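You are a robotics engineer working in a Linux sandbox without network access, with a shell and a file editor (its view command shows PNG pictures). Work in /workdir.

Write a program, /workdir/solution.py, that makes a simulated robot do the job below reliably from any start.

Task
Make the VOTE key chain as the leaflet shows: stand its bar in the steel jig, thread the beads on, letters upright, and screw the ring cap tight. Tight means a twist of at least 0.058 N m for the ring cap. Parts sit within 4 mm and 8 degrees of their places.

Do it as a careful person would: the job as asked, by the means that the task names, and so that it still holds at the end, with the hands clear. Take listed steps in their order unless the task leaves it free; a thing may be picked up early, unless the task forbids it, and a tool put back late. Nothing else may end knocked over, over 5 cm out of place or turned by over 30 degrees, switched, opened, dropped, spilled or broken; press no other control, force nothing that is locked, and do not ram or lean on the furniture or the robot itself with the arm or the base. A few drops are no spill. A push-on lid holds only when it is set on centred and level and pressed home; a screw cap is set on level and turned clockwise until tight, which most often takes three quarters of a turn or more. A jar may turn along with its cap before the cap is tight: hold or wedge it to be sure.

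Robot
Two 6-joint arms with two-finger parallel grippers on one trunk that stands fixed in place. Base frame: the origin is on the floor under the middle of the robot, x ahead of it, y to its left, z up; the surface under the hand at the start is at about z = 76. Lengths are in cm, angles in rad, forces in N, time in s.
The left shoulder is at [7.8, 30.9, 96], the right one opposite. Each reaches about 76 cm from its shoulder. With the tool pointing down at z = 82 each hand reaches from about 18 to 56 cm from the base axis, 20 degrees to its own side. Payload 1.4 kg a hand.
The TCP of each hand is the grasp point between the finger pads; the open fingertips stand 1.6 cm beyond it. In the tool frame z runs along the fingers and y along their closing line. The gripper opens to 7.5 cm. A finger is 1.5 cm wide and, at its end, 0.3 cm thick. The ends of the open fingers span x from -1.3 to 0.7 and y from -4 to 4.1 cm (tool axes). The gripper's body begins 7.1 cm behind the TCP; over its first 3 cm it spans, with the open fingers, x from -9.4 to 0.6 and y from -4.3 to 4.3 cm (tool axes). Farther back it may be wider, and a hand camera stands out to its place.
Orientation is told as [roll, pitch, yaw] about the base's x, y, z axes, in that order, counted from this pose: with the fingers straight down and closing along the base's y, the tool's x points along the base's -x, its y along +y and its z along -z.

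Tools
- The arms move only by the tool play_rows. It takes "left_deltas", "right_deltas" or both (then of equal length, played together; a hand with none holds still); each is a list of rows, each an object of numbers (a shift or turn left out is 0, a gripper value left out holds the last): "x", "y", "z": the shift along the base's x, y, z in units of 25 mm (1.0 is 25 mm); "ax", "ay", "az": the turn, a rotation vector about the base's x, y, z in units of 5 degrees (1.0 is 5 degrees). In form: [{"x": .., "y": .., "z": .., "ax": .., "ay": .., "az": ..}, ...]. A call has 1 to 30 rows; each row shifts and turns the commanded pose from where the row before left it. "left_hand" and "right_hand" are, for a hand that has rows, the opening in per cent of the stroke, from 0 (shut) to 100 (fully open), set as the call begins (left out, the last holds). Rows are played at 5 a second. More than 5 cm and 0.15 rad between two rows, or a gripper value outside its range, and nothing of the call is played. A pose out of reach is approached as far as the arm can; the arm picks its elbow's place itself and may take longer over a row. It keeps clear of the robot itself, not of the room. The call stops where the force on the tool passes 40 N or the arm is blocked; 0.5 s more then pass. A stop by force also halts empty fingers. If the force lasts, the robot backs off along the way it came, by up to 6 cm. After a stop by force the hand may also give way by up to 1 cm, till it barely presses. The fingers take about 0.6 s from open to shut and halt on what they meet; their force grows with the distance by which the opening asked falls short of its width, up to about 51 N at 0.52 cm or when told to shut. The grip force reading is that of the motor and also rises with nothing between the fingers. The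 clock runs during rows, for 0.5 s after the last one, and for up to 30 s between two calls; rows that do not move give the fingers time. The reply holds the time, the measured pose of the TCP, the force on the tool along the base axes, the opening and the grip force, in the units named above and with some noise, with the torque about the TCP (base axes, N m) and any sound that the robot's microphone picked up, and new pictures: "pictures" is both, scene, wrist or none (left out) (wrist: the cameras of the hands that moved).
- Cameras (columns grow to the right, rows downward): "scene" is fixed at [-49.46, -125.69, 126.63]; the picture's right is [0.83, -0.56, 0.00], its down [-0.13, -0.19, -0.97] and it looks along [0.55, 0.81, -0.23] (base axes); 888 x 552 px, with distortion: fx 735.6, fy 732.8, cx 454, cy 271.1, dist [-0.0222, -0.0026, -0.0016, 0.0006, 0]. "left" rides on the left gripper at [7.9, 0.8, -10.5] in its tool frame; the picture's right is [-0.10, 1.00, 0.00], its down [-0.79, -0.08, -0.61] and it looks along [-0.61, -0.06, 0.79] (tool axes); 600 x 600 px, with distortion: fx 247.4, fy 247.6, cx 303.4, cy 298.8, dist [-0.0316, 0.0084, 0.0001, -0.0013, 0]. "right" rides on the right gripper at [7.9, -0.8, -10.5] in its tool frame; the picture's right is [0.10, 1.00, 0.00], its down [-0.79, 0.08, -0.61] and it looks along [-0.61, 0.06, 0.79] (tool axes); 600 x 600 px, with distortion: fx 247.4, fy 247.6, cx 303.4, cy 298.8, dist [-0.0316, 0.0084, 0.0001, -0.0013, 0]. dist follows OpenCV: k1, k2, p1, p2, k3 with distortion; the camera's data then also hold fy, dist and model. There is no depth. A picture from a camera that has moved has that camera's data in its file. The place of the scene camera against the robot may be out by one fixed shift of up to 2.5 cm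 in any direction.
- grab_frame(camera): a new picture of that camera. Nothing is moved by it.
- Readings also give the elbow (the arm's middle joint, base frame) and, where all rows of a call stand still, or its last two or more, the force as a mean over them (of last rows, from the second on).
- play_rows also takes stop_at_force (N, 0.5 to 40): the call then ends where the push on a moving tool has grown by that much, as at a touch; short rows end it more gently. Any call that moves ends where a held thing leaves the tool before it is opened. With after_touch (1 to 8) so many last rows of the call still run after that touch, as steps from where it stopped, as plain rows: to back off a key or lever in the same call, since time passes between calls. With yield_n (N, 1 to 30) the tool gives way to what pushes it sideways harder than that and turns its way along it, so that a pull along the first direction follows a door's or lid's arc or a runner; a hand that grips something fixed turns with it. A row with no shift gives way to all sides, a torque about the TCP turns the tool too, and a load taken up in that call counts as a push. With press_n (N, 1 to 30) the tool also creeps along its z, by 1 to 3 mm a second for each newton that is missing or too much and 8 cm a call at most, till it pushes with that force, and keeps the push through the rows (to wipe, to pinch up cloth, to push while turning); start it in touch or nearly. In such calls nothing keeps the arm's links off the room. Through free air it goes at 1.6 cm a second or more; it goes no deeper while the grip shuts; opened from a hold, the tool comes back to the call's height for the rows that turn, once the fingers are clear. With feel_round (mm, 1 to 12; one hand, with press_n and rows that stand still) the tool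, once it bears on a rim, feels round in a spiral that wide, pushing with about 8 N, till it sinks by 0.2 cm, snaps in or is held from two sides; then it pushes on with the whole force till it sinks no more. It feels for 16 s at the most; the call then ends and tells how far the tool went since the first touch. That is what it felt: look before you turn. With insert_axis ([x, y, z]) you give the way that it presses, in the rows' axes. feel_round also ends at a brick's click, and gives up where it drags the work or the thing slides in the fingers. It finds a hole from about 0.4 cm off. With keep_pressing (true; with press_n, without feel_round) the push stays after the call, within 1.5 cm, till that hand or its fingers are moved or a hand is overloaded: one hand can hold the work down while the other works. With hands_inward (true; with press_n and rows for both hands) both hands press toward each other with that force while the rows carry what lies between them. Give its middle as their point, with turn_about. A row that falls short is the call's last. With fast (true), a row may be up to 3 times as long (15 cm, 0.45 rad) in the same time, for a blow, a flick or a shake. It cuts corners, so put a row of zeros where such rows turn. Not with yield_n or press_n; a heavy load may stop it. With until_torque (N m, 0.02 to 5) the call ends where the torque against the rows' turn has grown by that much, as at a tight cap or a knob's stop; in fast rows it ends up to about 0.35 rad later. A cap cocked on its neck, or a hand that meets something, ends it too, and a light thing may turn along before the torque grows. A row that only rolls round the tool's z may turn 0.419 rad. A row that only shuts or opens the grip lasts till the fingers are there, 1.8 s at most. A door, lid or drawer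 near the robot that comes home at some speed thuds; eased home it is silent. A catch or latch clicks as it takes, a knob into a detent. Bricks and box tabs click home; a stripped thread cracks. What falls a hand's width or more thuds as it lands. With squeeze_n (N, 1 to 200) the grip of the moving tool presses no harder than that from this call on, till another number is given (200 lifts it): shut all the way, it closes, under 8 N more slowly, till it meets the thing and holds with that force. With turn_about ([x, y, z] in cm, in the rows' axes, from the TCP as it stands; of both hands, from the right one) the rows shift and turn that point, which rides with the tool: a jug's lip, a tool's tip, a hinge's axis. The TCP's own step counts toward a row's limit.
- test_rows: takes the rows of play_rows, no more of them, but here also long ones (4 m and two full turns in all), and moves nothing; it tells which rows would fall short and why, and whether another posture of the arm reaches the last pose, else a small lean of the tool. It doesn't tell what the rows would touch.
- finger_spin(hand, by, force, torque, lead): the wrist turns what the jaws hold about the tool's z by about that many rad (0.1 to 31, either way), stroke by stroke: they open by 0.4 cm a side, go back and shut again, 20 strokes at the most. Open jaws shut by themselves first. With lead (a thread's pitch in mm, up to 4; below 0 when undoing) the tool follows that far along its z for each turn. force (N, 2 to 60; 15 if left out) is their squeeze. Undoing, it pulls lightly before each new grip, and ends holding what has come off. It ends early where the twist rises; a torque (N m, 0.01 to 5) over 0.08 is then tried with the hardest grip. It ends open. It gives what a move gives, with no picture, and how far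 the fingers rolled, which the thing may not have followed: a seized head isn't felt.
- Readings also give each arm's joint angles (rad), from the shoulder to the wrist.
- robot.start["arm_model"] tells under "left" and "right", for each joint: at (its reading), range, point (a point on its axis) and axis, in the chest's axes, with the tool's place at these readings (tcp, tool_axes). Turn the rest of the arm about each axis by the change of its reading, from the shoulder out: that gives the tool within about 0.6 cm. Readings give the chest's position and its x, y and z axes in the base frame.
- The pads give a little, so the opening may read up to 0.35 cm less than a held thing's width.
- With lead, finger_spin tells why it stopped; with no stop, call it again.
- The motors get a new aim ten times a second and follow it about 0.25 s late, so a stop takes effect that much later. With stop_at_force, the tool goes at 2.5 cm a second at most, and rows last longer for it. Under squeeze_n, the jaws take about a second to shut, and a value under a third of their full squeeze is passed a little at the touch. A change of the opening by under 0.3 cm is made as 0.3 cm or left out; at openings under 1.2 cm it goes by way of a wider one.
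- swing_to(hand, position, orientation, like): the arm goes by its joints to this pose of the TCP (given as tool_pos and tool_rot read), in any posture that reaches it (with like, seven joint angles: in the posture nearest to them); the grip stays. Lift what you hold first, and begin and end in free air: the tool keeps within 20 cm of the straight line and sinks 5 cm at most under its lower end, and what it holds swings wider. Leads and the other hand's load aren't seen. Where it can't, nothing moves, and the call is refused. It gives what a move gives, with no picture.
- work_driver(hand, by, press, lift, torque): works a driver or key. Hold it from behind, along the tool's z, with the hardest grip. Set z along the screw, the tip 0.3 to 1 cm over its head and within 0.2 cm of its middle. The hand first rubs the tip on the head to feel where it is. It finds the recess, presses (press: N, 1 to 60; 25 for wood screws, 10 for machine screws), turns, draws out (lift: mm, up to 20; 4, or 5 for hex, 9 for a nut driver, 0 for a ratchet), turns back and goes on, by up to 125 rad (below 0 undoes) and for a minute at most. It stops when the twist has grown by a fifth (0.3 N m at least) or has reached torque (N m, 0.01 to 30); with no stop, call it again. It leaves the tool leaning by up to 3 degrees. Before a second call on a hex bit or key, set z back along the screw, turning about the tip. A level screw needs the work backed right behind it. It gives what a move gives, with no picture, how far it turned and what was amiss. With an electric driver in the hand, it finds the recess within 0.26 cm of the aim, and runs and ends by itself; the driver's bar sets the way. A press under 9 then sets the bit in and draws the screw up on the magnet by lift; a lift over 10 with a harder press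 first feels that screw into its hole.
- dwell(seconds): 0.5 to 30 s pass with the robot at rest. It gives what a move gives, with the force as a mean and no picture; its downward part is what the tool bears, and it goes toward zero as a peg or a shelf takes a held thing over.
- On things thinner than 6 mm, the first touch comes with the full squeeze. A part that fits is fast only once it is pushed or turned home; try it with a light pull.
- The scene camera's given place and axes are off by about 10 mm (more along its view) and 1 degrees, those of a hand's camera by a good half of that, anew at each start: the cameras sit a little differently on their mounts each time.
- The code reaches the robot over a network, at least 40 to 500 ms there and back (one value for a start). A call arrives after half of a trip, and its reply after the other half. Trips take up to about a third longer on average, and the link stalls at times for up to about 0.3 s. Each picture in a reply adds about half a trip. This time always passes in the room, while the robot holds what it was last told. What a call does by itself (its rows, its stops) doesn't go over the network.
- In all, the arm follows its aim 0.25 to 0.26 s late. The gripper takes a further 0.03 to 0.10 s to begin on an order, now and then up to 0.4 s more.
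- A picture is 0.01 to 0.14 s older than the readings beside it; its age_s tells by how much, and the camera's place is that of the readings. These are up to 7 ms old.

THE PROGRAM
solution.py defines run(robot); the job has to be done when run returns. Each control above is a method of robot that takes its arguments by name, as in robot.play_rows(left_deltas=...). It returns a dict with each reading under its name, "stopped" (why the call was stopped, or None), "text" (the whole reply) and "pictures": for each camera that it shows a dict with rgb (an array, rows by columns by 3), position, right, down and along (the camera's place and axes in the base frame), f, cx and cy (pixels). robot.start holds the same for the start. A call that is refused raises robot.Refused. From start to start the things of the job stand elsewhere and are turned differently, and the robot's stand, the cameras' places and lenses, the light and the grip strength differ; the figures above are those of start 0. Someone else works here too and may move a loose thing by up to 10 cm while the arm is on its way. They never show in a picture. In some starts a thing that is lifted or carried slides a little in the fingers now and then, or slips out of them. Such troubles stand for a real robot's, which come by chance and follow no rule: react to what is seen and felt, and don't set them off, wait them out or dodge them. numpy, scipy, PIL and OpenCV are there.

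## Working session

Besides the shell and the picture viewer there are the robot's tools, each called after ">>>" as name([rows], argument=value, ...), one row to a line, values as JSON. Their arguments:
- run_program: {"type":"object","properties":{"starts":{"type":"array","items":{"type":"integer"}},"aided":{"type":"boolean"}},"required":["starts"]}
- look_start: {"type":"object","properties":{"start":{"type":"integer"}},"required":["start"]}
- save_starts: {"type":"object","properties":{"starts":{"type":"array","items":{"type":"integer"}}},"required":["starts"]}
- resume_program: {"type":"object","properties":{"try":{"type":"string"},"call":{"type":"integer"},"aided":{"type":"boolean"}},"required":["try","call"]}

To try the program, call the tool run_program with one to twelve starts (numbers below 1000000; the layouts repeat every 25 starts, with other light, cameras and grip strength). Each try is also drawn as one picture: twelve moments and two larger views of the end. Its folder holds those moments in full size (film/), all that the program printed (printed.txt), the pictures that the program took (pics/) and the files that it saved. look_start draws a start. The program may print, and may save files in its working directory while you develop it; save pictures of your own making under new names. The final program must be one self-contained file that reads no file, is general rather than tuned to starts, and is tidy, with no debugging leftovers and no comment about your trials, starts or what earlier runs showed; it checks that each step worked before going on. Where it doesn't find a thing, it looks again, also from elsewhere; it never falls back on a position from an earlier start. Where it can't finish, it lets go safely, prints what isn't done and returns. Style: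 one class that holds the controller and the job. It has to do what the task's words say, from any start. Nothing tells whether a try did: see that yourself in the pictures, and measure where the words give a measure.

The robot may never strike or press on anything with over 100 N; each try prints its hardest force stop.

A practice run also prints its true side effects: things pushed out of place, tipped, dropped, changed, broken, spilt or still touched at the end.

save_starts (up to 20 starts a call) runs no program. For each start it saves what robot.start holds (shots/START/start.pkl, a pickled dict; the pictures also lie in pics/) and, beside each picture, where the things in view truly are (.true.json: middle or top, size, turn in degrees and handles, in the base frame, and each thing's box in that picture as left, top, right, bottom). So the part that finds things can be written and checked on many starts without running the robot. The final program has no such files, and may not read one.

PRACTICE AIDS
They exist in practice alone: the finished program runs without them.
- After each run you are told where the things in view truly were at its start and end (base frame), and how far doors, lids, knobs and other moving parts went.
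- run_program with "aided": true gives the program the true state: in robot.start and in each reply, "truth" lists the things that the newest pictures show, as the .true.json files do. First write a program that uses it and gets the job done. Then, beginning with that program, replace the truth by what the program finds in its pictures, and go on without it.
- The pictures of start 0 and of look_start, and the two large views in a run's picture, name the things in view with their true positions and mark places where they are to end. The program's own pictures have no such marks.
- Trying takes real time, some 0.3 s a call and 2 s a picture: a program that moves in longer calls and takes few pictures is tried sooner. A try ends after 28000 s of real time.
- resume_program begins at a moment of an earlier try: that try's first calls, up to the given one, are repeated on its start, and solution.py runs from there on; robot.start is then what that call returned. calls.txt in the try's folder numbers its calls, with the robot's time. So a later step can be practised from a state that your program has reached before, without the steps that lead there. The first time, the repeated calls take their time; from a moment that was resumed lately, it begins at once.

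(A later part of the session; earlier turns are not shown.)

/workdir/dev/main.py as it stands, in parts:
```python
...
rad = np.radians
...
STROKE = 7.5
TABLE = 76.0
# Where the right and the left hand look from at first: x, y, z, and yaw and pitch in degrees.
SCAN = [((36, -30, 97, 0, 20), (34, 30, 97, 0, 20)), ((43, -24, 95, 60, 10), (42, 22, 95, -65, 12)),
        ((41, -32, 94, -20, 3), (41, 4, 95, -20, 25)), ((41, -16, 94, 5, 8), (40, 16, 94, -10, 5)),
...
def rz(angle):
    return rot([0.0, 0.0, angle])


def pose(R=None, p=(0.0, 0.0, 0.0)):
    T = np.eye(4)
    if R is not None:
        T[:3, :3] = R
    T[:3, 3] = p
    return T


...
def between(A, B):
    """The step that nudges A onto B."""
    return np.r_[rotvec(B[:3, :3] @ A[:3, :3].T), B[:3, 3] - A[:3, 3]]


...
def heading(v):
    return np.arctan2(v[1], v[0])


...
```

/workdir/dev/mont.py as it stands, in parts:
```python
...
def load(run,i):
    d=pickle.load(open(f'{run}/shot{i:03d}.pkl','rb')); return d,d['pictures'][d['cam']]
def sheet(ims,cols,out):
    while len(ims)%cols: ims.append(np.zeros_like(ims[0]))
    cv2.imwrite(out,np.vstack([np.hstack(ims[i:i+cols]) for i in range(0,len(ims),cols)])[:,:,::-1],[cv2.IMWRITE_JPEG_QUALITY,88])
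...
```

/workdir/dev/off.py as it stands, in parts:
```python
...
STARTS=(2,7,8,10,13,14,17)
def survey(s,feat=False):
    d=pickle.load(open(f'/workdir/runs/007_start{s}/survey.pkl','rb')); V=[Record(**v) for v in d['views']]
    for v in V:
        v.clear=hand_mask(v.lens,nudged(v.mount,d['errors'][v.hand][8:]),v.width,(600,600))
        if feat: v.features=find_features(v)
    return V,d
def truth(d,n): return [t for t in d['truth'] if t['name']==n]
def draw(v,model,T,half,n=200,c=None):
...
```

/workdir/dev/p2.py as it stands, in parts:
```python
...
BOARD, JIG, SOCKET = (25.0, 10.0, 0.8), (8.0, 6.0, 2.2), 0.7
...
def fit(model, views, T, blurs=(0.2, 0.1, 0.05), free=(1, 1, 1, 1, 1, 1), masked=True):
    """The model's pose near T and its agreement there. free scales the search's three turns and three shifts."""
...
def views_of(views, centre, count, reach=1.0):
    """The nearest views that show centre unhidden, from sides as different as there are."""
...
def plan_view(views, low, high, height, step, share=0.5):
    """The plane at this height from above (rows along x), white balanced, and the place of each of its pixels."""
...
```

```bash
cd /workdir; cat dev/p3.py dev/p4.py; cat solution.py; cat dev/off.py
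```

```text
# ---------------------------------------------------------------- room for the hand

def finger_section(z):
    """A finger's back edge, front edge and thickness at the tool's z."""
    return [np.interp(-z, -FINGER[:, 0], FINGER[:, k]) for k in (1, 2, 3)]


@functools.cache
def hand_shape(hand):
    """Balls (x, y, z, radius, finger) that cover a hand; finger is -1 or 1 for those that ride on one."""
    balls = []
    for z in np.r_[1.6:-0.5:-0.3, -1.0:-6.3:-0.65]:
        back, front, thick = finger_section(z)
        gap = 0.3 if z > -0.9 else 0.7
        for x in np.linspace(back, front, int((front - back) / gap) + 2):
            for y in np.linspace(0, thick, int(thick / 0.9) + 2):
                balls += [(x, side * y, z, 0.0, side) for side in (-1, 1)]
    balls += [(x, y, z, 0.8, 0) for x in np.linspace(-8.8, 0.6, 9) for y in np.linspace(-3.8, 3.8, 7)
              for z in (-7.1, -9.4)]
    balls += [(-4.4, 0.0, z, 3.6, 0) for z in (-11.5, -13.5, -15.5)]
    balls += [(x, 0.8 * SIDE[hand], -11.5, 0.9, 0) for x in np.arange(0.0, 7.0)]
    balls += [(8.3, 0.8 * SIDE[hand], -11.0, 2.2, 0)]
    return np.array(balls)


def hand_balls(hand, T, width):
    """The centres and radii of balls that cover the hand at T and its forearm."""
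    shape = hand_shape(hand)
    centres = apply(T, shape[:, :3] + np.outer(shape[:, 4], [0.0, width / 2, 0.0]))
    q = joints_for(T, hand)
    if q is None:
        return centres, shape[:, 3]
    chain = arm_chain(q, hand)[0]
    arm = np.vstack([np.linspace(chain[1], chain[2], 7), np.linspace(chain[2], chain[3], 3)])
    return np.vstack([centres, arm]), np.r_[shape[:, 3], [4.0] * 7, [4.8] * 3]


def box(T, centre, size):
    return T @ pose(p=centre), np.array(size, float) / 2


def clearance(centres, radii, boxes):
    """The least gap between balls and boxes."""
    least = np.inf
    for T, half in boxes:
        over = np.abs((centres - T[:3, 3]) @ T[:3, :3]) - half
        worst = over.max(1)
        near = worst - radii < least
        if near.any():
            gaps = norm(np.maximum(over[near], 0), axis=1) + np.minimum(worst[near], 0) - radii[near]
            least = min(least, gaps.min())
    return least


def hand_mask(lens, eye, width, size):
    """1 where a hand's camera, at eye in the tool frame, sees past its own gripper."""
    camera, mask = Record(lens=lens, T=eye), np.ones(size, np.uint8)
    solids = [list(itertools.product((-9.4, 1.3), (-4.9, 4.9), (-6.2, -11.0))),
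              list(itertools.product((-7.0, -1.5), (-3.2, 3.2), (-9.0, -15.0)))]
    for side in (-1, 1):
        sections = [list(itertools.product((back, front), (side * width / 2, side * (width / 2 + thick)), (z,)))
                    for z, back, front, thick in np.vstack([FINGER, [-7.6, *FINGER[-1, 1:]]])]
        solids += [a + b for a, b in zip(sections, sections[1:])]
    for corners in solids:
        cv2.fillConvexPoly(mask, cv2.convexHull(np.int32(np.round(project(camera, corners)))), 0)
    return cv2.erode(mask, np.ones((5, 5), np.uint8))


# ---------------------------------------------------------------- the controller and the job

class KeyChainJob:
    def __init__(self, robot):
        self.robot = robot
        self.reply = robot.start
        self.mount = {hand: inv(reading_pose(robot.start, hand)) @ camera_pose(robot.start["pictures"][hand])
                      for hand in HANDS}
        self.lens = {hand: lens_of(robot.start["pictures"][hand]) for hand in HANDS}
        self.size = robot.start["pictures"]["right"]["rgb"].shape[:2]
        self.errors = {hand: np.zeros(len(ARM_ERROR)) for hand in HANDS}
        self.eye = dict(self.mount)
        self.level = np.eye(4)
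        self.views = []
        self.scenery = []
        self.parts = {}
        self.load = {hand: None for hand in HANDS}

    # ------------------------------------------------------------ where the hands are

    def finger_frame(self, hand):
        return nudged(self.mount[hand], self.errors[hand][8:]) @ inv(self.eye[hand])

    def joints(self, hand):
        return joints_for(reading_pose(self.reply, hand), hand)

    def tool_at(self, hand, q):
        """The true pose of the fingers where the joints read q."""
        flange = arm_chain(q + joint_error(q, hand, self.errors[hand]), hand)[1]
        return self.level @ flange @ self.finger_frame(hand)

    def tool(self, hand):
        return self.tool_at(hand, self.joints(hand))

    def joints_to_read(self, hand, T):
        """What the joints read with the fingers truly at T, or None out of reach."""
        q = joints_for(inv(self.level) @ T @ inv(self.finger_frame(hand)), hand)
        return None if q is None else q - joint_error(q, hand, self.errors[hand])

    def slack(self, hand, T):
        """How far the nearest joint is from its end with the fingers at T; negative out of reach."""
        q = self.joints_to_read(hand, T)
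        return -1.0 if q is None else min((q - JOINT_LOW).min(), (JOINT_HIGH - q).min())

    def width(self, hand):
        return self.reply[hand + "_width"]

    # ------------------------------------------------------------ moving

    def play(self, paths, widths=None, **options):
        """Plays a list of poses, as they are read, for each hand; tells why it stopped, if it did."""
        count = max(map(len, paths.values()))
        rows = {}
        for hand, path in paths.items():
            poses = [reading_pose(self.reply, hand)] + path + path[-1:] * (count - len(path))
            steps = [between(a, b) / np.repeat([rad(5), 2.5], 3) for a, b in zip(poses, poses[1:])]
            rows[hand] = [dict(zip(("ax", "ay", "az", "x", "y", "z"), map(float, step))) for step in steps]
        for hand, width in (widths or {}).items():
            options[hand + "_hand"] = float(np.clip(100 * width / STROKE, 0, 100))
        for first in range(0, count, 30):
            deltas = {hand + "_deltas": rows[hand][first:first + 30] for hand in rows}
            self.reply = self.robot.play_rows(**deltas, **options)
            if self.reply["stopped"]:
                break
        return self.reply["stopped"]

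    def joint_path(self, hand, stops, step=3.5):
        """Poses, as they are read, along straight lines in the joints from here through these true poses."""
        path, q = [], self.joints(hand)
        for T in stops:
            goal = self.joints_to_read(hand, T)
            fine = [arm_chain(a, hand)[1] for a in np.linspace(q, goal, 7)]
            longest = max(max(norm(d[3:]) / step, norm(d[:3]) / 0.135) for d in map(between, fine, fine[1:]))
            path += [arm_chain(a, hand)[1] for a in np.linspace(q, goal, int(6 * longest) + 2)[1:]]
            q = goal
        return path

    def line_path(self, hand, T, step):
        """Poses, as they are read, that take the fingers straight to T."""
        start = self.tool(hand)
        way = between(start, T)
        count = int(max(norm(way[3:]) / step, norm(way[:3]) / 0.1)) + 1
        joints = [self.joints_to_read(hand, nudged(start, way * k / count)) for k in range(1, count + 1)]
        if any(q is None for q in joints):
            raise RuntimeError("the way leads out of the arm's reach")
        return [arm_chain(q, hand)[1] for q in joints]

    def slide(self, hand, T, step=1.0, width=None, **options):
        widths = None if width is None else {hand: width}
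        return self.play({hand: self.line_path(hand, T, step)}, widths, **options)

    def settle(self, hand, T, within=0.06, tries=5):
        """Works the fingers onto T against the joints' friction."""
        for _ in range(tries):
            off = between(self.tool(hand), T)
            if norm(off[3:]) < within and norm(off[:3]) < rad(1.0):
                break
            self.slide(hand, T)

    def obstacles(self, without=()):
        boxes = list(self.scenery)
        for name, part in self.parts.items():
            if name not in without and not self.is_held(name):
                boxes += [box(part.T, *solid) for solid in SOLIDS[kind_of(name)]]
        return boxes

    def is_held(self, name):
        return any(load is not None and load.name == name for load in self.load.values())

    def room(self, hand, T, width, boxes, other=None):
        """The least gap that the hand at T leaves to these boxes and to the balls of the other hand."""
        centres, radii = hand_balls(hand, T, width)
        gap = clearance(centres, radii, boxes)
        if other is not None:
            gaps = distance.cdist(centres[::5], other[0][::5]) - radii[::5, None] - other[1][::5]
            ends = distance.cdist(centres[-22:], other[0][-22:]) - radii[-22:, None] - other[1][-22:]
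            gap = min(gap, gaps.min() - 2.0, ends.min() - 2.0)
        return gap

    def other_balls(self, hand):
        return hand_balls(OTHER[hand], self.tool(OTHER[hand]), self.width(OTHER[hand]))

    def route(self, hand, goal, width):
        """Poses through which the hand gets to goal with room around it and its load, or None."""
        boxes, other, load, start = self.obstacles(), self.other_balls(hand), self.load[hand], self.tool(hand)

        def gap_at(T):
            gap = self.room(hand, T, width, boxes, other)
            if load is not None:
                gap = min(gap, clearance(apply(T @ load.T, corners_of(load.name)), np.zeros(1), boxes))
            return gap

        def leg_is_free(a, b):
            qa, qb = self.joints_to_read(hand, a), self.joints_to_read(hand, b)
            for q in np.linspace(qa, qb, int(np.abs((qb - qa) * [55, 55, 45, 25, 20, 12]).sum() / 1.5) + 2)[1:-1]:
                T = self.tool_at(hand, q)
                wanted = min([1.5] + [gap - 0.2 + 0.15 * norm(T[:3, 3] - end[:3, 3]) for end, gap in ends])
                if gap_at(T) < wanted:
                    return False
            return True

        def detours(T):
            lifts = [[0, 0, 4], [-3, 0, 8], [-6, 0, max(96 - T[2, 3], 2)], [-12, 0, 6], [-14, 0, max(98 - T[2, 3], 2)]]
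            found = [shifted(T, by) for by in lifts + [-6 * T[:3, 2]]]
            return [[]] + [[via] for via in found if self.slack(hand, via) > 0.02]

        ends = [(start, gap_at(start)), (goal, gap_at(goal))]
        hub = [pose(aim(-0.3 * SIDE[hand], 0.4), [30.0, 20.0 * SIDE[hand], 98.0])]
        ways = [[start] + a + b + c + [goal] for a in detours(start) for b in ([], hub) for c in detours(goal)]
        known = {}
        for way in sorted(ways, key=lambda w: norm(np.diff([T[:3, 3] for T in w], axis=0), axis=1).sum()):
            for a, b in zip(way, way[1:]):
                if (id(a), id(b)) not in known:
                    known[id(a), id(b)] = leg_is_free(a, b)
                if not known[id(a), id(b)]:
                    break
            else:
                return way[1:]
        return None

    def travel(self, hand, goal, width=None):
        """Takes a hand to goal through free air, sending the other hand aside if it is in the way."""
        span = max(self.width(hand), width or 0.0)
        way = self.route(hand, goal, span)
        if way is None or self.room(hand, goal, span, [], self.other_balls(hand)) < 0:
            self.park(OTHER[hand])
            way = self.route(hand, goal, span)
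        if way is None:
            raise RuntimeError("no free way for the %s hand" % hand)
        if self.play({hand: self.joint_path(hand, way)}, None if width is None else {hand: width}):
            raise RuntimeError("the %s hand was stopped on its way" % hand)

    def park(self, hand):
        goal = pose(aim(0.0, 0.35), [30.0, 42.0 * SIDE[hand], 97.0])
        if norm(self.tool(hand)[:3, 3] - goal[:3, 3]) > 2:
            way = self.route(hand, goal, self.width(hand))
            if way is not None:
                self.play({hand: self.joint_path(hand, way)})

    # ------------------------------------------------------------ looking

    def snap(self, hand):
        """A picture from a hand's camera, placed by the arm's readings."""
        picture = self.robot.grab_frame(camera=hand)["pictures"][hand]
        view = Record(hand=hand, rgb=picture["rgb"], lens=self.lens[hand], q=self.joints(hand), mount=self.mount[hand],
                      width=self.width(hand), T=self.tool(hand) @ self.eye[hand])
        view.clear = hand_mask(view.lens, self.eye[hand], view.width, self.size)
        view.features = find_features(view)
        return view

    def look(self, hand):
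        """A picture whose place is refined against the earlier ones."""
        view = self.snap(hand)
        nearest = sorted(self.views, key=lambda v: norm(between(v.T, view.T) * np.repeat([20.0, 1.0], 3)))
        locate(view, [(known, shared) for known in nearest[:14] if (shared := match_features(view, known))])
        self.views.append(view)
        return view

    def scan(self):
        """Pictures of the bench from high up, with both wrists turned many ways."""
        views = []
        for right, left in SCAN:
            goals = {hand: pose(aim(rad(yaw), rad(pitch)), [x, y, z])
                     for hand, (x, y, z, yaw, pitch) in zip(HANDS, (right, left))}
            self.play({hand: self.joint_path(hand, [goals[hand]]) for hand in HANDS}, dict.fromkeys(HANDS, STROKE))
            views += [self.snap(hand) for hand in HANDS]
        return views

    def viewpoint(self, hand, target, earlier, width, reach=13.0, slope=rad(60)):
        """A pose from which the hand's camera sees target from about reach, from another side than earlier views."""
        mask = cv2.erode(hand_mask(self.lens[hand], self.eye[hand], width, self.size), np.ones((51, 51), np.uint8))
        here, boxes, options = self.tool(hand), self.obstacles(), []
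        seen_from = [unit(view.T[:3, 3] - target) for view in earlier]
        radial = heading(target - shoulder(hand))
        for yaw, pitch, below, far in itertools.product(radial + rad(np.arange(-90, 91, 15)), rad([-10, 5, 20, 35, 48]),
                                                        rad([12, 24, 36]), (1.0, 1.25, 1.6, 2.1)):
            R = aim(yaw, pitch)
            camera = R @ self.eye[hand][:3, :3]
            sight = camera @ [0.0, -np.sin(below), np.cos(below)]
            T = pose(R, target - reach * far * sight - R @ self.eye[hand][:3, 3])
            if sight[2] > -0.15 or sample(mask, project(Record(lens=self.lens[hand], T=T @ self.eye[hand]), target)) < 1:
                continue
            novelty = min([angle_between(-sight, other) for other in seen_from] + [0.7])
            way = between(here, T)
            cost = far + 0.8 * abs(np.arcsin(-sight[2]) - slope) - 2 * novelty + 0.1 * norm(way[:3]) + norm(way[3:]) / 100
            options.append((cost, T))
        for cost, T in sorted(options, key=lambda option: option[0]):
            if self.slack(hand, T) > 0.06 and self.room(hand, T, width, boxes) > 1.5:
                return cost, T
        return np.inf, None

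    def inspect(self, target, count, hands=HANDS, **how):
        """New views of a place from different sides."""
        views = []
        for _ in range(count):
            free = [hand for hand in hands if self.load[hand] is None]
            options = [(*self.viewpoint(hand, target, views, self.width(hand), **how), hand) for hand in free]
            _, T, hand = min(options, key=lambda option: option[0])
            if T is not None:
                self.travel(hand, T)
                views.append(self.look(hand))
        return views
import os; os.environ['OMP_NUM_THREADS']='1'
import sys,time,pickle; sys.path.insert(0,'/workdir/dev')
from main import *
def run(robot):
    cv2.setNumThreads(1)
    j=KeyChainJob(robot); truth={}
    def note(r):
        for t in r.get('truth',[]):
            if 'centre' in t: truth[t['name'],tuple(np.round(np.array(t['centre'][:2])/2))]=t
    note(robot.start); g=robot.grab_frame
    class R:
        play_rows=staticmethod(robot.play_rows)
        def grab_frame(s,**k):
            r=g(**k); note(r); return r
    j.robot=R()
    V=j.scan(); raw=[v.T for v in V]
    pairs=[(i,k,*m) for i in range(len(V)) for k in range(i) if (m:=match_features(V[i],V[k]))]
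    adjust(V,pairs,j.errors,[20,12,8,5,3,2,1.5,1,.7,.5,.5,.5]); j.views=V
    P=lambda n:np.array([t for k,t in truth.items() if k[0]==n][0]['centre'])
    b=P('bead board')
    j.scenery=[box(pose(),(60,0,70),(100,300,17)),box(pose(ry(rad(15)),P('key chain leaflet')-[7.8,0,14.5]),(2,0,15),(4,44,31)),box(pose(),P('key chain bar'),(3,3,15)),box(pose(),P('beading jig'),(10,10,4))]
    for d in ((-3,-8),(3,-3),(-3,3),(3,9),(0,13)):
        j.inspect(np.array([b[0]+d[0],b[1]+d[1],77]),2,reach=15.0)
    j.inspect(P('beading jig')+[0,0,1],2,hands=('right',))
    j.inspect(P('key chain bar')+[0,0,3],2,slope=rad(20))
    for v in j.views: v.features=None; v.clear=None
    pickle.dump(dict(views=[vars(v) for v in j.views],raw=raw,errors=j.errors,truth=list(truth.values()),mount=j.mount),open('survey.pkl','wb'))
import os; os.environ['OMP_NUM_THREADS']='1'
import sys,pickle,time; sys.path.insert(0,'/workdir/dev')
from main import *; from mont import sheet
cv2.setNumThreads(1)
STARTS=(2,7,8,10,13,14,17)
def survey(s,feat=False):
    d=pickle.load(open(f'/workdir/runs/007_start{s}/survey.pkl','rb')); V=[Record(**v) for v in d['views']]
    for v in V:
        v.clear=hand_mask(v.lens,nudged(v.mount,d['errors'][v.hand][8:]),v.width,(600,600))
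        if feat: v.features=find_features(v)
    return V,d
def truth(d,n): return [t for t in d['truth'] if t['name']==n]
def draw(v,model,T,half,n=200,c=None):
    c=T[:3,3] if c is None else c
    d=unit(c-v.T[:3,3]); r=unit(np.cross(d,UP)); dn=np.cross(d,r); g=np.linspace(-half,half,n)
    im=cv2.remap(v.rgb,project(v,c+g[None,:,None]*r+g[:,None,None]*dn).astype(np.float32),None,cv2.INTER_CUBIC)
    if model:
        rows=model(apply(inv(T),v.T[:3,3])); L=(apply(T,rows[:,:3])-v.T[:3,3])@np.array([r,dn,d]).T
        uv=(L[:,:2]/L[:,2:]*norm(c-v.T[:3,3])+half)/(2*half)*(n-1)
        for p in uv:
            if abs(p).max()<3000: cv2.circle(im,tuple(np.int32(p*16)),12,(0,255,0),-1,cv2.LINE_AA,4)
    return im
```

View /workdir/start0/pics/000_scene.png

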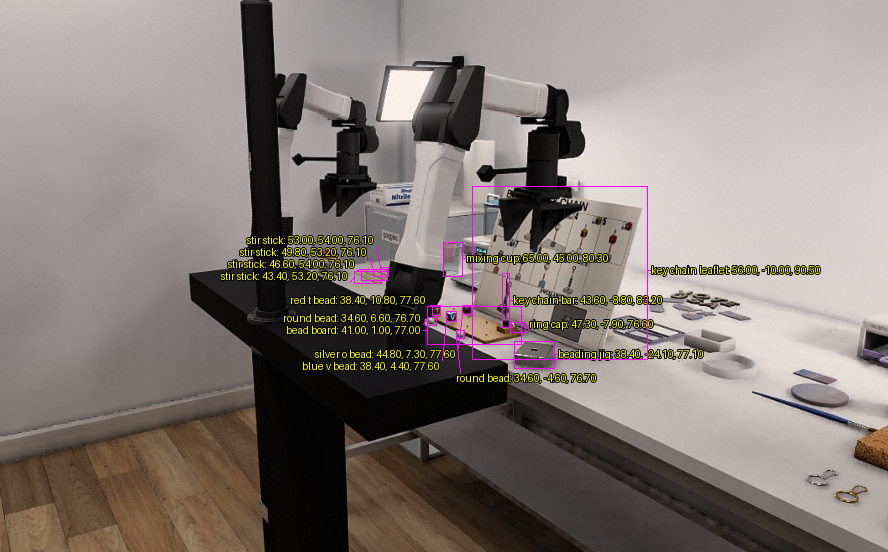

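```bash
cd /workdir; cat dev/mont.py dev/zoom.py; cat lay.py; python3 lay.py | head -60; ls shots/0 shots/0/pics; python3 -c "
import json;d=json.load(open('shots/0/pics/000_scene.true.json'));print(json.dumps(d)[:3000])"
```

```text
import sys,pickle,cv2,numpy as np
def load(run,i):
    d=pickle.load(open(f'{run}/shot{i:03d}.pkl','rb')); return d,d['pictures'][d['cam']]
def sheet(ims,cols,out):
    while len(ims)%cols: ims.append(np.zeros_like(ims[0]))
    cv2.imwrite(out,np.vstack([np.hstack(ims[i:i+cols]) for i in range(0,len(ims),cols)])[:,:,::-1],[cv2.IMWRITE_JPEG_QUALITY,88])
if __name__=='__main__':
    run=sys.argv[1]; ims=[]
    for i in map(int,sys.argv[3:]):
        d,p=load(run,i); im=np.ascontiguousarray(p['rgb'][::-1,::-1][60:500]); cv2.putText(im,str(i),(5,25),0,0.8,(255,255,0),2); ims.append(im)
    sheet(ims,int(sys.argv[2]),'/workdir/tmp/a.jpg')
import sys,pickle; sys.path.insert(0,'/workdir/dev')
from p1 import *; from mont import sheet
def patch(v,c,half,n=240,cubic=True):
    d=unit(c-v.T[:3,3]); r=unit(np.cross(d,UP)); dn=np.cross(d,r); g=np.linspace(-half,half,n)
    P=c+g[None,:,None]*r+g[:,None,None]*dn
    uv=project(v,P).astype(np.float32)
    return cv2.remap(v.rgb,uv,None,cv2.INTER_CUBIC)
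def best(V,c,k,hand=None):
    out=[]
    for i,v in enumerate(V):
        uv=project(v,c+np.array([[0,0,0],[1,1,0],[-1,-1,0],[1,-1,0],[-1,1,0]]))
        if sample(v.clear,uv).min()>.9 and hand in(None,v.hand): out.append((norm(c-v.T[:3,3]),i))
    return [i for _,i in sorted(out)[:k]]
def things(V):
    T={}
    for v in V:
        for t in v.truth: T[(t['name'],round(t['centre'][0]/3),round(t['centre'][1]/3))]=t
    return list(T.values())
if __name__=='__main__':
    ims=[]
    for run in ('runs/005_start4','runs/005_start22'):
        V,E=pickle.load(open(run+'/cal.pkl','rb'))
        for t in things(V):
            n=t['name']; c=np.array(t['centre'])
            if 'board' in n or not any(w in n for w in ('bead','cap','bar')): continue
            cs=[(c,1.6)]
            if 'cap' in n: cs=[(c,2.8)]
            if 'jig' in n: cs=[(c+[0,0,1.1],1.6)]
            if 'bar' in n: cs=[(c+[0,0,5.6],1.6),(c-[0,0,4.4],2.4)]
            for c,h in cs:
                for i in best(V,c,6)[::2]:
                    im=patch(V[i],c,h,200); cv2.putText(im,f'{i}{V[i].hand[0]}',(2,14),0,.5,(0,200,0),1); im[99:101,99:101]=(0,255,0); ims.append(im)
    sheet(ims,9,'tmp/a.jpg')
import json,pickle
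for s in range(25):
    th={}
    for c in ['scene','right','left']:
        for t in json.load(open(f'shots/{s}/pics/000_{c}.true.json'))['things']:
            th[(t['name'],tuple(t['centre']))]=t
    d=pickle.load(open(f'shots/{s}/start.pkl','rb'))
    print('---',s,d['left_tool_pos'],d['right_tool_pos'], d['chest position'])
    out=[]
    for k,t in sorted(th.items()):
        n=t['name']
        if any(w in n for w in ['bead','bar','cap','leaflet']):
            n=n.replace('key chain ','').replace(' bead','').replace('beading ','').replace('bead ','')
            out.append(f"{n} {t['centre'][0]},{t['centre'][1]},{t['centre'][2]} y{t['yaw']:.0f}"+(f" t{t['tilt']}" if t['tilt'] else ''))
    print(' | '.join(out))
--- 0 [28.08, 43.22, 98.11] [35.04, -23.02, 100.5] [-0.0, -0.0, 95.99]
board 41.0,1.0,77.0 y-90 | jig 38.4,-24.1,77.1 y35 | blue v 38.4,4.4,77.6 y-96 | gold e 39.9,14.9,76.8 y-82 | bar 43.6,-8.8,83.2 y-90 | leaflet 56.0,-10.0,90.5 y-90 | red t 38.4,10.8,77.6 y-85 | ring cap 47.3,-7.9,76.6 y-14 t92 | round 34.6,-4.6,76.7 y80 | round 34.6,6.6,76.7 y167 | silver o 44.8,7.3,77.6 y-11
--- 1 [23.98, 48.37, 98.48] [26.58, -6.79, 98.42] [0.0, 0.01, 96.0]
board 46.0,11.0,77.0 y-90 | jig 44.3,-6.7,77.1 y-171 | blue v 43.8,11.4,77.6 y-171 | gold e 50.5,5.5,77.6 y-29 | bar 48.6,1.2,83.2 y-90 | leaflet 60.6,-0.8,90.5 y-89 | red t 43.4,20.8,77.6 y-85 | ring cap 39.5,13.2,76.7 y147 t90 | round 45.4,0.8,77.5 y-91 | round 46.5,7.8,77.5 y144 | silver o 48.6,20.8,77.6 y-76
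--- 2 [28.08, 43.09, 98.16] [27.38, -19.11, 102.32] [0.0, 0.0, 95.99]
board 51.0,1.0,77.0 y-90 | jig 48.2,-18.1,77.1 y-167 | blue v 44.6,3.8,76.8 y-70 | gold e 50.9,-1.2,77.6 y47 | bar 53.6,-8.8,83.2 y-90 | leaflet 66.0,-10.0,90.5 y-90 | red t 44.5,8.9,76.8 y103 t90 | ring cap 48.8,-11.4,77.1 y-51 t109 | round 53.5,-5.3,77.5 y105 | round 56.9,-8.7,76.7 y-166 | silver o 53.6,10.8,77.6 y-76
--- 3 [31.71, 23.66, 98.37] [27.12, -3.19, 98.44] [0.01, -0.01, 96.01]
board 46.0,16.0,77.0 y-90 | jig 45.4,-5.5,77.1 y37 | blue v 43.5,8.8,77.6 y104 | gold e 39.6,25.3,76.8 y-43 | bar 48.6,6.2,83.2 y-90 | leaflet 61.0,5.0,90.5 y-90 | red t 43.4,25.8,77.6 y-85 | ring cap 39.6,15.5,76.5 y-173 t99 | round 45.0,20.1,77.5 y-60 | round 53.4,21.2,76.8 y-164 t78 | silver o 48.6,25.8,77.6 y-76
--- 4 [31.37, 11.34, 98.33] [25.34, -10.02, 102.02] [-0.0, -0.01, 96.02]
board 46.0,6.0,77.0 y-90 | jig 47.5,-15.0,77.1 y-90 | blue v 52.2,19.2,76.8 y136 | gold e 39.0,14.6,76.8 y29 | bar 48.6,-3.8,83.2 y-90 | leaflet 61.0,-5.0,90.5 y-90 | red t 43.4,15.8,77.6 y-85 | ring cap 49.9,0.7,77.3 y12 t98 | round 39.9,0.5,76.7 y-114 | round 44.5,-7.7,76.7 y150 | silver o 50.1,13.1,77.6 y104
--- 5 [31.72, 10.43, 98.4] [31.5, -11.15, 98.43] [-0.0, -0.01, 96.0]
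board 46.0,6.0,77.0 y-90 | jig 44.6,-14.7,77.1 y44 | blue v 44.2,0.4,77.6 y160 | gold e 51.9,19.7,76.8 y32 | bar 48.6,-3.8,83.2 y-90 | leaflet 61.0,-5.0,90.5 y-90 | red t 41.3,20.0,76.8 y-120 | ring cap 41.2,-6.7,76.7 y79 t89 | round 39.8,7.1,76.7 y-3 | round 45.3,-5.9,77.5 y163 | silver o 38.9,1.9,76.8 y-83 t90
--- 6 [26.55, 6.94, 98.38] [31.86, -23.3, 98.39] [-0.01, -0.01, 96.01]
board 41.0,-4.0,77.0 y-90 | jig 38.9,-29.1,77.1 y-101 | blue v 34.2,-1.1,76.8 y-110 t90 | gold e 48.0,-7.9,76.8 y0 t90 | bar 43.6,-13.8,83.2 y-90 | leaflet 56.0,-15.0,90.5 y-90 | red t 38.4,5.8,77.6 y-85 | ring cap 45.4,0.3,77.2 y54 t104 | round 43.4,-4.7,77.5 y-79 | round 46.0,-18.0,76.7 y-47 | silver o 34.6,-6.3,76.8 y-128
--- 7 [29.53, 15.79, 98.39] [28.48, -42.06, 98.14] [0.02, -0.01, 96.0]
board 41.0,11.0,77.0 y-90 | jig 41.6,-7.6,77.1 y-79 | blue v 42.6,24.3,77.3 y-47 t26 | gold e 37.4,17.3,77.6 y-105 | bar 43.6,1.2,83.2 y-90 | leaflet 54.4,-3.0,90.5 y-90 | red t 49.4,21.8,76.8 y-105 t90 | ring cap 38.4,1.2,78.9 y-90 | round 34.6,13.7,76.7 y117 | round 38.4,8.0,77.5 y-90 | silver o 42.6,17.9,77.6 y-78
--- 8 [35.06, 24.43, 98.4] [26.98, -4.08, 98.44] [-0.02, 0.01, 96.01]
board 46.0,11.0,77.0 y-90 | jig 45.4,-7.4,77.1 y2 | blue v 40.1,14.7,77.3 y144 t28 | gold e 46.1,6.0,77.6 y170 | bar 48.6,1.2,83.2 y-90 | leaflet 60.1,-7.0,90.5 y-91 | red t 49.8,24.8,76.8 y66 | ring cap 47.9,16.0,77.3 y-59 t97 | round 37.0,8.0,76.7 y-140 | round 37.4,18.2,76.8 y131 t102 | silver o 53.7,19.4,76.8 y-92 t90
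--- 9 [30.65, 13.18, 100.48] [31.6, -11.19, 98.42] [-0.01, 0.01, 96.0]
board 46.0,6.0,77.0 y-90 | jig 47.6,-16.7,77.1 y-111 | blue v 39.7,3.6,76.8 y113 | gold e 48.6,3.0,77.6 y-102 | bar 48.6,-3.8,83.2 y-90 | leaflet 61.0,-5.0,90.5 y-90 | red t 39.1,12.7,76.8 y34 | ring cap 40.0,-2.3,76.6 y-178 t92 | round 40.1,-7.4,76.7 y-170 | round 46.8,12.4,77.5 y-69 | silver o 47.9,19.7,76.8 y76 t90
--- 10 [24.99, 47.06, 101.59] [25.43, -10.17, 101.43] [0.0, -0.03, 96.01]
board 46.0,11.0,77.0 y-90 | jig 46.9,-15.1,77.1 y139 | blue v 58.9,25.8,76.8 y152 | gold e 50.1,11.6,77.6 y168 | bar 48.6,1.2,83.2 y-90 | leaflet 61.0,0.0,90.5 y-90 | red t 39.2,14.1,76.8 y26 t90 | ring cap 44.2,-2.4,76.7 y99 t89 | round 43.0,10.5,77.5 y-102 | round 43.5,6.8,77.5 y67 | silver o 46.4,25.0,76.8 y84
--- 11 [33.17, 21.37, 98.42] [26.08, -8.07, 98.42] [0.0, -0.0, 96.0]
board 41.0,11.0,77.0 y-90 | jig 38.6,-9.5,77.1 y3 | blue v 34.7,8.8,76.8 y-41 | gold e 41.1,8.9,77.6 y135 | bar 43.6,1.2,83.2 y-90 | leaflet 56.0,0.0,90.5 y-90 | red t 40.1,24.7,76.8 y36 | ring cap 34.9,-2.1,76.5 y4 t97 | round 39.0,19.6,77.5 y43 | round 40.6,1.2,77.5 y-116 | silver o 36.0,25.0,76.8 y148
--- 12 [29.2, 40.87, 98.16] [29.8, -25.76, 102.68] [-0.0, 0.02, 95.99]
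board 46.0,-4.0,77.0 y-90 | jig 45.2,-28.7,77.1 y100 | blue v 43.4,-0.6,77.6 y-96 | gold e 39.2,-15.8,76.8 y-62 t90 | bar 48.6,-13.8,83.2 y-90 | leaflet 60.6,-15.5,90.5 y-90 | red t 40.8,9.8,76.8 y-148 | ring cap 45.3,-12.2,77.3 y-62 t98 | round 39.5,-7.8,76.7 y-179 | round 47.9,-6.0,77.5 y-104 | silver o 49.4,8.3,77.6 y157
--- 13 [30.75, 24.69, 98.4] [26.69, -6.22, 98.37] [-0.01, -0.01, 96.01]
board 46.0,16.0,77.0 y-90 | jig 46.9,-8.8,77.1 y106 | blue v 43.3,22.6,77.6 y-127 | gold e 39.6,2.2,76.8 y39 | bar 48.6,6.2,83.2 y-90 | leaflet 61.0,5.0,90.5 y-90 | red t 39.6,20.7,76.8 y-6 | ring cap 50.9,12.7,77.0 y-60 t81 | round 40.1,29.9,76.7 y147 | round 46.8,24.4,77.5 y169 | silver o 52.1,29.7,76.8 y-145 t90
--- 14 [32.02, 22.93, 103.07] [27.1, -3.26, 98.43] [0.02, -0.0, 96.0]
board 44.2,16.4,77.0 y-90 | jig 45.4,-9.5,77.1 y39 | blue v 44.4,17.9,77.6 y-36 | gold e 51.7,14.5,76.8 y143 | bar 46.9,6.6,83.2 y-90 | leaflet 61.0,5.0,90.5 y-90 | red t 41.4,28.8,77.6 y73 | ring cap 38.3,14.0,77.0 y-98 t114 | round 40.1,2.0,76.7 y164 | round 51.7,6.8,76.7 y-6 | silver o 46.8,26.2,77.6 y-76
--- 15 [26.2, 7.63, 98.41] [32.07, -23.09, 98.41] [0.01, 0.0, 95.99]
board 51.0,-4.0,77.0 y-90 | jig 50.7,-27.9,77.1 y-81 | blue v 44.7,0.5,76.8 y80 | gold e 51.0,0.1,77.6 y-68 | bar 53.6,-13.8,83.2 y-90 | leaflet 66.0,-15.0,90.5 y-90 | red t 52.5,10.0,76.8 y-87 | ring cap 45.5,-9.1,76.9 y78 t83 | round 48.3,-17.9,76.7 y-70 | round 55.4,-2.6,77.5 y110 | silver o 57.1,9.3,76.8 y-179
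--- 16 [30.98, 12.69, 98.4] [25.36, -10.12, 102.29] [-0.01, 0.0, 95.99]
board 46.0,6.0,77.0 y-90 | jig 45.9,-17.9,77.1 y-61 | blue v 40.2,6.2,77.3 y58 t27 | gold e 40.4,-7.6,76.8 y-157 | bar 48.6,-3.8,83.2 y-90 | leaflet 61.0,-5.0,90.5 y-90 | red t 43.4,15.8,77.6 y-85 | ring cap 50.8,1.5,77.0 y-57 t80 | round 40.9,19.5,76.7 y-114 | round 41.1,1.2,77.5 y-50 | silver o 47.6,12.8,77.6 y36
--- 17 [26.33, 45.53, 98.24] [31.49, -11.02, 98.44] [0.0, -0.01, 96.0]
board 49.7,4.6,77.0 y-87 | jig 53.1,-19.7,77.1 y-2 | blue v 47.1,10.5,77.6 y141 | gold e 52.4,1.7,77.6 y-99 | bar 52.8,-5.1,83.2 y-87 | leaflet 66.0,-5.0,90.5 y-90 | red t 46.6,14.2,77.6 y-82 | ring cap 48.3,-7.3,77.3 y89 t98 | round 41.8,1.8,76.7 y-54 t180 | round 56.8,14.7,76.7 y-2 | silver o 56.4,19.1,76.8 y-125
--- 18 [26.59, 45.1, 100.45] [25.16, -46.83, 101.11] [0.02, 0.02, 95.99]
jig 52.7,-18.8,77.1 y157 | blue v 55.6,13.2,77.6 y-160 | gold e 44.6,6.7,76.8 y-154 | bar 53.6,-3.8,83.2 y-90 | red t 51.1,16.1,77.6 y134 | ring cap 50.6,-5.8,77.1 y-9 t106 | round 44.7,-1.4,76.7 y112 | round 53.6,-0.7,77.5 y13 | silver o 55.0,5.7,77.6 y59
--- 19 [29.93, 14.79, 98.34] [30.67, -13.48, 98.34] [0.01, -0.01, 96.01]
board 41.0,6.0,77.0 y-90 | jig 42.5,-15.0,77.1 y-90 | blue v 38.4,9.4,77.6 y-96 | gold e 43.6,3.0,77.6 y-102 | bar 43.6,-3.8,83.2 y-90 | leaflet 55.1,-6.1,90.5 y-90 | red t 34.6,13.7,76.8 y-32 | ring cap 36.5,3.4,77.1 y90 t78 | round 35.9,19.9,76.7 y126 | round 45.0,10.8,77.5 y75 | silver o 42.1,19.5,76.8 y-90
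--- 20 [27.74, 43.84, 100.61] [33.54, -20.94, 98.41] [0.0, 0.01, 96.0]
board 46.0,1.0,77.0 y-90 | jig 48.0,-23.3,77.1 y52 | blue v 39.7,10.4,76.8 y-2 | gold e 52.5,14.4,76.8 y24 | bar 48.6,-8.8,83.2 y-90 | leaflet 61.0,-10.0,90.5 y-90 | red t 40.6,14.7,76.8 y-56 | ring cap 39.4,-0.4,76.8 y-74 t110 | round 43.4,-2.0,77.5 y-90 | round 45.0,-6.9,77.5 y-97 | silver o 38.6,-6.0,76.8 y-106 t90
--- 21 [27.72, 43.69, 98.28] [28.67, -17.06, 101.98] [-0.01, 0.0, 95.99]
board 51.0,-4.0,77.0 y-90 | jig 52.5,-25.0,77.1 y-90 | blue v 55.3,10.8,76.8 y-108 t90 | gold e 44.6,-5.2,76.8 y-69 | bar 53.6,-13.8,83.2 y-90 | leaflet 65.3,-12.8,90.5 y-90 | red t 49.0,9.2,77.3 y128 t29 | ring cap 51.5,4.5,77.3 y-94 t97 | round 50.4,-6.5,77.5 y95 | round 54.5,-8.9,77.5 y150 | silver o 55.7,3.0,77.6 y-30
--- 22 [28.47, 42.71, 98.38] [28.06, -18.12, 101.34] [-0.0, 0.0, 95.99]
board 51.0,1.0,77.0 y-90 | jig 50.0,-24.3,77.1 y140 | blue v 44.6,-1.9,76.8 y-11 | gold e 52.3,8.0,77.6 y35 | bar 53.6,-8.8,83.2 y-90 | leaflet 66.0,-10.0,90.5 y-90 | red t 48.4,10.8,77.6 y-85 | ring cap 52.4,-3.7,77.3 y-153 t99 | round 49.4,14.7,76.7 y-132 | round 57.1,-4.7,76.8 y-52 t78 | silver o 58.0,8.4,76.8 y75 t90
--- 23 [34.98, 23.91, 98.37] [28.54, -42.29, 98.27] [0.01, -0.0, 96.0]
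board 51.0,11.0,77.0 y-90 | jig 48.7,-14.9,77.1 y-13 | blue v 48.4,14.4,77.6 y-96 | gold e 53.7,11.3,77.6 y-150 | bar 53.6,1.2,83.2 y-90 | leaflet 65.1,-1.9,90.5 y-89 | red t 48.4,20.8,77.6 y-85 | ring cap 44.4,21.0,76.5 y7 t99 | round 44.5,-2.4,76.7 y-66 | round 50.9,24.5,76.7 y111 | silver o 56.6,24.9,76.8 y-112
--- 24 [27.19, 44.31, 98.08] [29.21, -16.14, 101.75] [-0.01, -0.0, 96.01]
board 51.0,1.0,77.0 y-90 | jig 49.6,-20.5,77.1 y109 | blue v 44.7,-0.5,76.8 y-128 | gold e 44.9,-5.0,76.8 y-164 | bar 53.6,-8.8,83.2 y-90 | leaflet 66.0,-10.0,90.5 y-90 | red t 44.5,13.9,76.8 y141 | ring cap 54.0,-3.6,77.4 y-179 t95 | round 44.9,8.8,76.7 y-56 | round 48.2,-10.5,77.5 y60 | silver o 54.0,15.8,76.8 y96 t90
shots/0:
pics
start.pkl

shots/0/pics:
000_left.json
000_left.png
000_left.true.json
000_right.json
000_right.png
000_right.true.json
000_scene.json
000_scene.png
000_scene.true.json
{"time_s": 0.0, "things": [{"name": "beading jig", "centre": [38.4, -24.1, 77.1], "size": [8.0, 6.0, 2.2], "yaw": 35.0, "tilt": 0, "foot_top_z": [76.0, 78.2], "box": [514, 341, 554, 368]}, {"name": "key chain bar", "centre": [43.6, -8.8, 83.2], "size": [1.2, 1.2, 12.8], "yaw": -90.0, "tilt": 0, "foot_top_z": [76.8, 89.6], "box": [502, 273, 509, 327]}, {"name": "round bead", "centre": [34.6, 6.6, 76.7], "size": [1.8, 1.7, 1.4], "yaw": 167.0, "tilt": 0, "foot_top_z": [76.0, 77.4], "box": [427, 317, 436, 325]}, {"name": "gold e bead", "centre": [39.9, 14.9, 76.8], "size": [1.7, 1.7, 1.7], "yaw": -82.0, "tilt": 0, "foot_top_z": [76.0, 77.7]}, {"name": "red t bead", "centre": [38.4, 10.8, 77.6], "size": [1.7, 1.7, 1.7], "yaw": -85.0, "tilt": 0, "foot_top_z": [76.8, 78.5], "box": [432, 305, 440, 315]}, {"name": "silver o bead", "centre": [44.8, 7.3, 77.6], "size": [1.7, 1.7, 1.7], "yaw": -11.0, "tilt":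 0, "foot_top_z": [76.8, 78.5], "box": [462, 305, 471, 314]}, {"name": "blue v bead", "centre": [38.4, 4.4, 77.6], "size": [1.7, 1.7, 1.7], "yaw": -96.0, "tilt": 0, "foot_top_z": [76.8, 78.5], "box": [446, 311, 456, 321]}, {"name": "round bead", "centre": [34.6, -4.6, 76.7], "size": [1.8, 1.7, 1.4], "yaw": 80.0, "tilt": 0, "foot_top_z": [76.0, 77.4], "box": [456, 330, 464, 338]}, {"name": "ring cap", "centre": [47.3, -7.9, 76.6], "size": [3.0, 1.3, 4.3], "yaw": -14.0, "tilt": 92, "foot_top_z": [75.4, 77.8], "box": [510, 322, 525, 332]}, {"name": "key chain leaflet", "centre": [56.0, -10.0, 90.5], "size": [42.0, 13.6, 29.0], "yaw": -90.0, "tilt": 0, "foot_top_z": [76.0, 105.0], "box": [472, 186, 647, 359]}, {"name": "stir stick", "centre": [43.4, 53.2, 76.1], "size": [15.0, 1.8, 0.2], "yaw": -94.0, "tilt": 0, "foot_top_z": [76.0, 76.2], "box": [354, 271, 381, 283]}, {"name": "stir stick", "centre": [46.6, 54.0, 76.1], "size": [15.0, 1.8, 0.2], "yaw": -89.0, "tilt": 0, "foot_top_z": [76.0, 76.2], "box": [361, 269, 387, 280]}, {"name": "stir stick", "centre": [49.8, 53.2, 76.1], "size": [15.0, 1.8, 0.2], "yaw": -92.0, "tilt": 0, "foot_top_z": [76.0, 76.2], "box": [373, 269, 388, 276]}, {"name": "bead board", "centre": [41.0, 1.0, 77.0], "size": [25.0, 10.0, 2.0], "yaw": -90.0, "tilt": 0, "foot_top_z": [76.0, 78.0], "box": [427, 306, 521, 344]}, {"name": "stir stick", "centre": [53.0, 54.0, 76.1], "size": [15.0, 1.8, 0.2], "yaw": -87.0, "tilt": 0, "foot_top_z": [76.0, 76.2], "box": [380, 267, 388, 271]}, {"name": "mixing cup", "centre": [65.0, 45.0, 80.3], "size": [8.2, 8.0, 8.5], "yaw": -90.0, "tilt": 0, "foot_top_z": [76.0, 84.5], "box": [443, 242, 462, 276]}]}
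```

```bash
cd /workdir; cat > tmp/t1.py <<'E'
import sys; sys.path.insert(0,'/workdir/dev')
from off import *
ims=[]
for s in (2,8,10,17):
    V,d=survey(s)
    t=time.process_time()
    im,P=plan_view(V[:14],(28,-38),(66,38),76.5,0.1)
    print(s,time.process_time()-t)
    ims.append(np.uint8(np.clip(im[::-1,::-1]*200,0,255)))
sheet(ims,2,'/workdir/tmp/a.jpg')
E
python3 tmp/t1.py
```

```text
2 0.46601703800000016
8 0.3127415709999999
10 0.3301921510000001
17 0.3083433440000001
```

View /workdir/tmp/a.jpg

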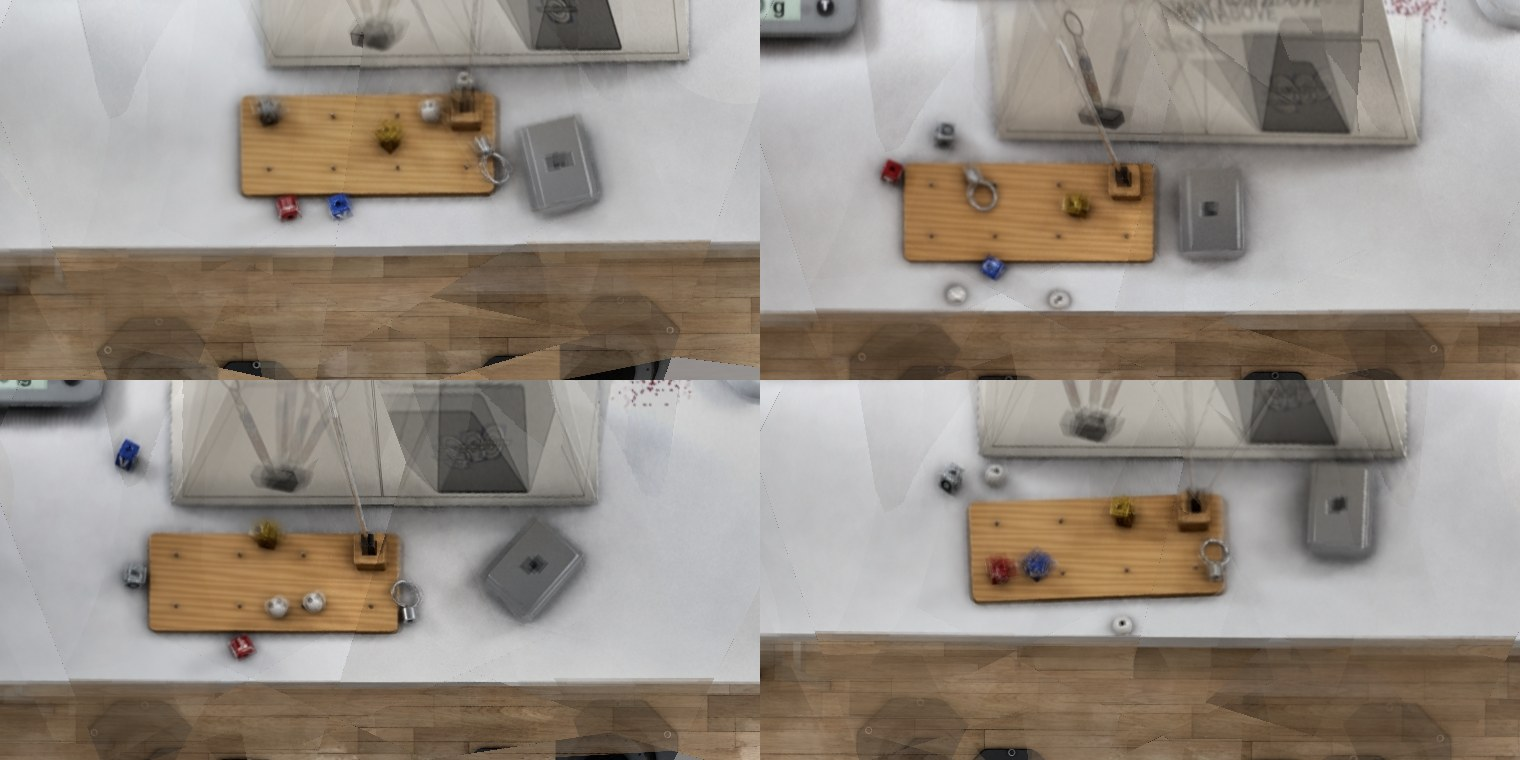

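```bash
cd /workdir; cat > dev/p2b.py <<'E'


# ---------------------------------------------------------------- finding things on the bench

def blobs(mask, places):
    """The places (x, y) of each patch of a mask, the largest first."""
    labels, count = ndimage.label(mask)
    return sorted((places[labels == k + 1][:, :2] for k in range(count)), key=len, reverse=True)


def rectangle(points):
    """The middle, length, breadth and heading of the smallest rectangle round points."""
    middle, (a, b), angle = cv2.minAreaRect(np.float32(points))
    return np.array(middle), max(a, b), min(a, b), rad(angle) + (np.pi / 2 if b > a else 0.0)


def opened(mask, size):
    return cv2.morphologyEx(np.uint8(mask), cv2.MORPH_OPEN, np.ones((size, size), np.uint8))


def find_board(views):
    """The pose of the wooden board, or None."""
    top = TABLE + BOARD[2]
    image, places = plan_view(views, *BENCH, top, 0.2)
    wood = (image[..., 0] - image[..., 2]) / (image.sum(-1) + 0.1) > 0.1
    for patch in blobs(opened(wood, 9), places):
        middle, length, breadth, yaw = rectangle(patch)
        if abs(length - BOARD[0]) < 3 and abs(breadth - BOARD[1]) < 2.5:
            T = pose(rz(yaw), [*middle, top])
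            return fit(board_model, views_of(views, T[:3, 3], 10, 4.0), T, (0.8, 0.5, 0.3, 0.15, 0.1))
    return None
E
cat > dev/build.sh <<'E'
cd /workdir/dev; cat p1.py p2.py p2b.py p3.py p4.py $(ls p5.py p6.py p7.py 2>/dev/null) > main.py; python3 -c "import main"
E
python3 - <<'E'
import re
s=open('/workdir/dev/p1.py').read()
s=s.replace("TABLE = 76.0\n","TABLE = 76.0\nBENCH = ((28.0, -42.0), (68.0, 42.0))\n")
open('/workdir/dev/p1.py','w').write(s)
E
bash dev/build.sh
cat > tmp/t1.py <<'E'
import sys; sys.path.insert(0,'/workdir/dev')
from off import *
ims=[]
for s in STARTS:
    V,d=survey(s)
    t=time.process_time()
    T,sc=find_board(V[:14])
    T2,sc2=fit(board_model,V[14:24],T,(0.15,0.1))
    print(s,round(time.process_time()-t,1),round(sc,2),T[:3,3].round(2),np.degrees(T[:2,2]).round(2),np.degrees(heading(T[:3,0])).round(1),'|',round(sc2,2),(between(T,T2)*[57,57,57,1,1,1]).round(2),truth(d,'bead board')[0]['centre'])
    if s in (2,8):
      for v in views_of(V[:14],T[:3,3],2,4.0)+[V[16]]: ims.append(draw(v,board_model,T,15,500))
sheet(ims,3,'/workdir/tmp/a.jpg')
E
python3 tmp/t1.py
```

```text
2 1.2 0.54 [51.72  1.18 76.33] [0.5  0.22] 90.2 | 0.38 [ 0.4  -0.59  0.32 -0.08  0.06  0.05] [51.0, 1.0, 77.0]
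7 1.2 0.54 [39.66 10.48 76.47] [1.67 0.05] 89.7 | 0.41 [ 0.21 -1.25 -0.18  0.04  0.23 -0.11] [41.0, 11.0, 77.0]
8 1.2 0.56 [44.93 11.03 76.27] [1.43 0.24] 89.9 | 0.43 [-0.06 -0.14 -0.06  0.04 -0.04 -0.  ] [46.0, 11.0, 77.0]
10 1.2 0.61 [45.92 10.59 76.22] [1.18 0.03] 89.8 | 0.43 [ 0.15  0.18 -0.03 -0.01 -0.11  0.06] [46.0, 11.0, 77.0]
13 1.2 0.6 [46.3  14.21 76.34] [ 0.62 -0.02] 87.7 | 0.46 [-0.2  -0.09 -0.11  0.03  0.01 -0.01] [46.0, 16.0, 77.0]
14 1.2 0.6 [45.43 15.16 76.16] [ 0.34 -0.22] 88.8 | 0.44 [ 0.03 -0.16 -0.01  0.03 -0.05 -0.02] [44.2, 16.4, 77.0]
17 1.2 0.64 [49.3   4.35 76.4 ] [ 0.39 -0.09] 92.3 | 0.46 [-0.31 -0.08  0.02 -0.01  0.08  0.04] [49.7, 4.6, 77.0]
```

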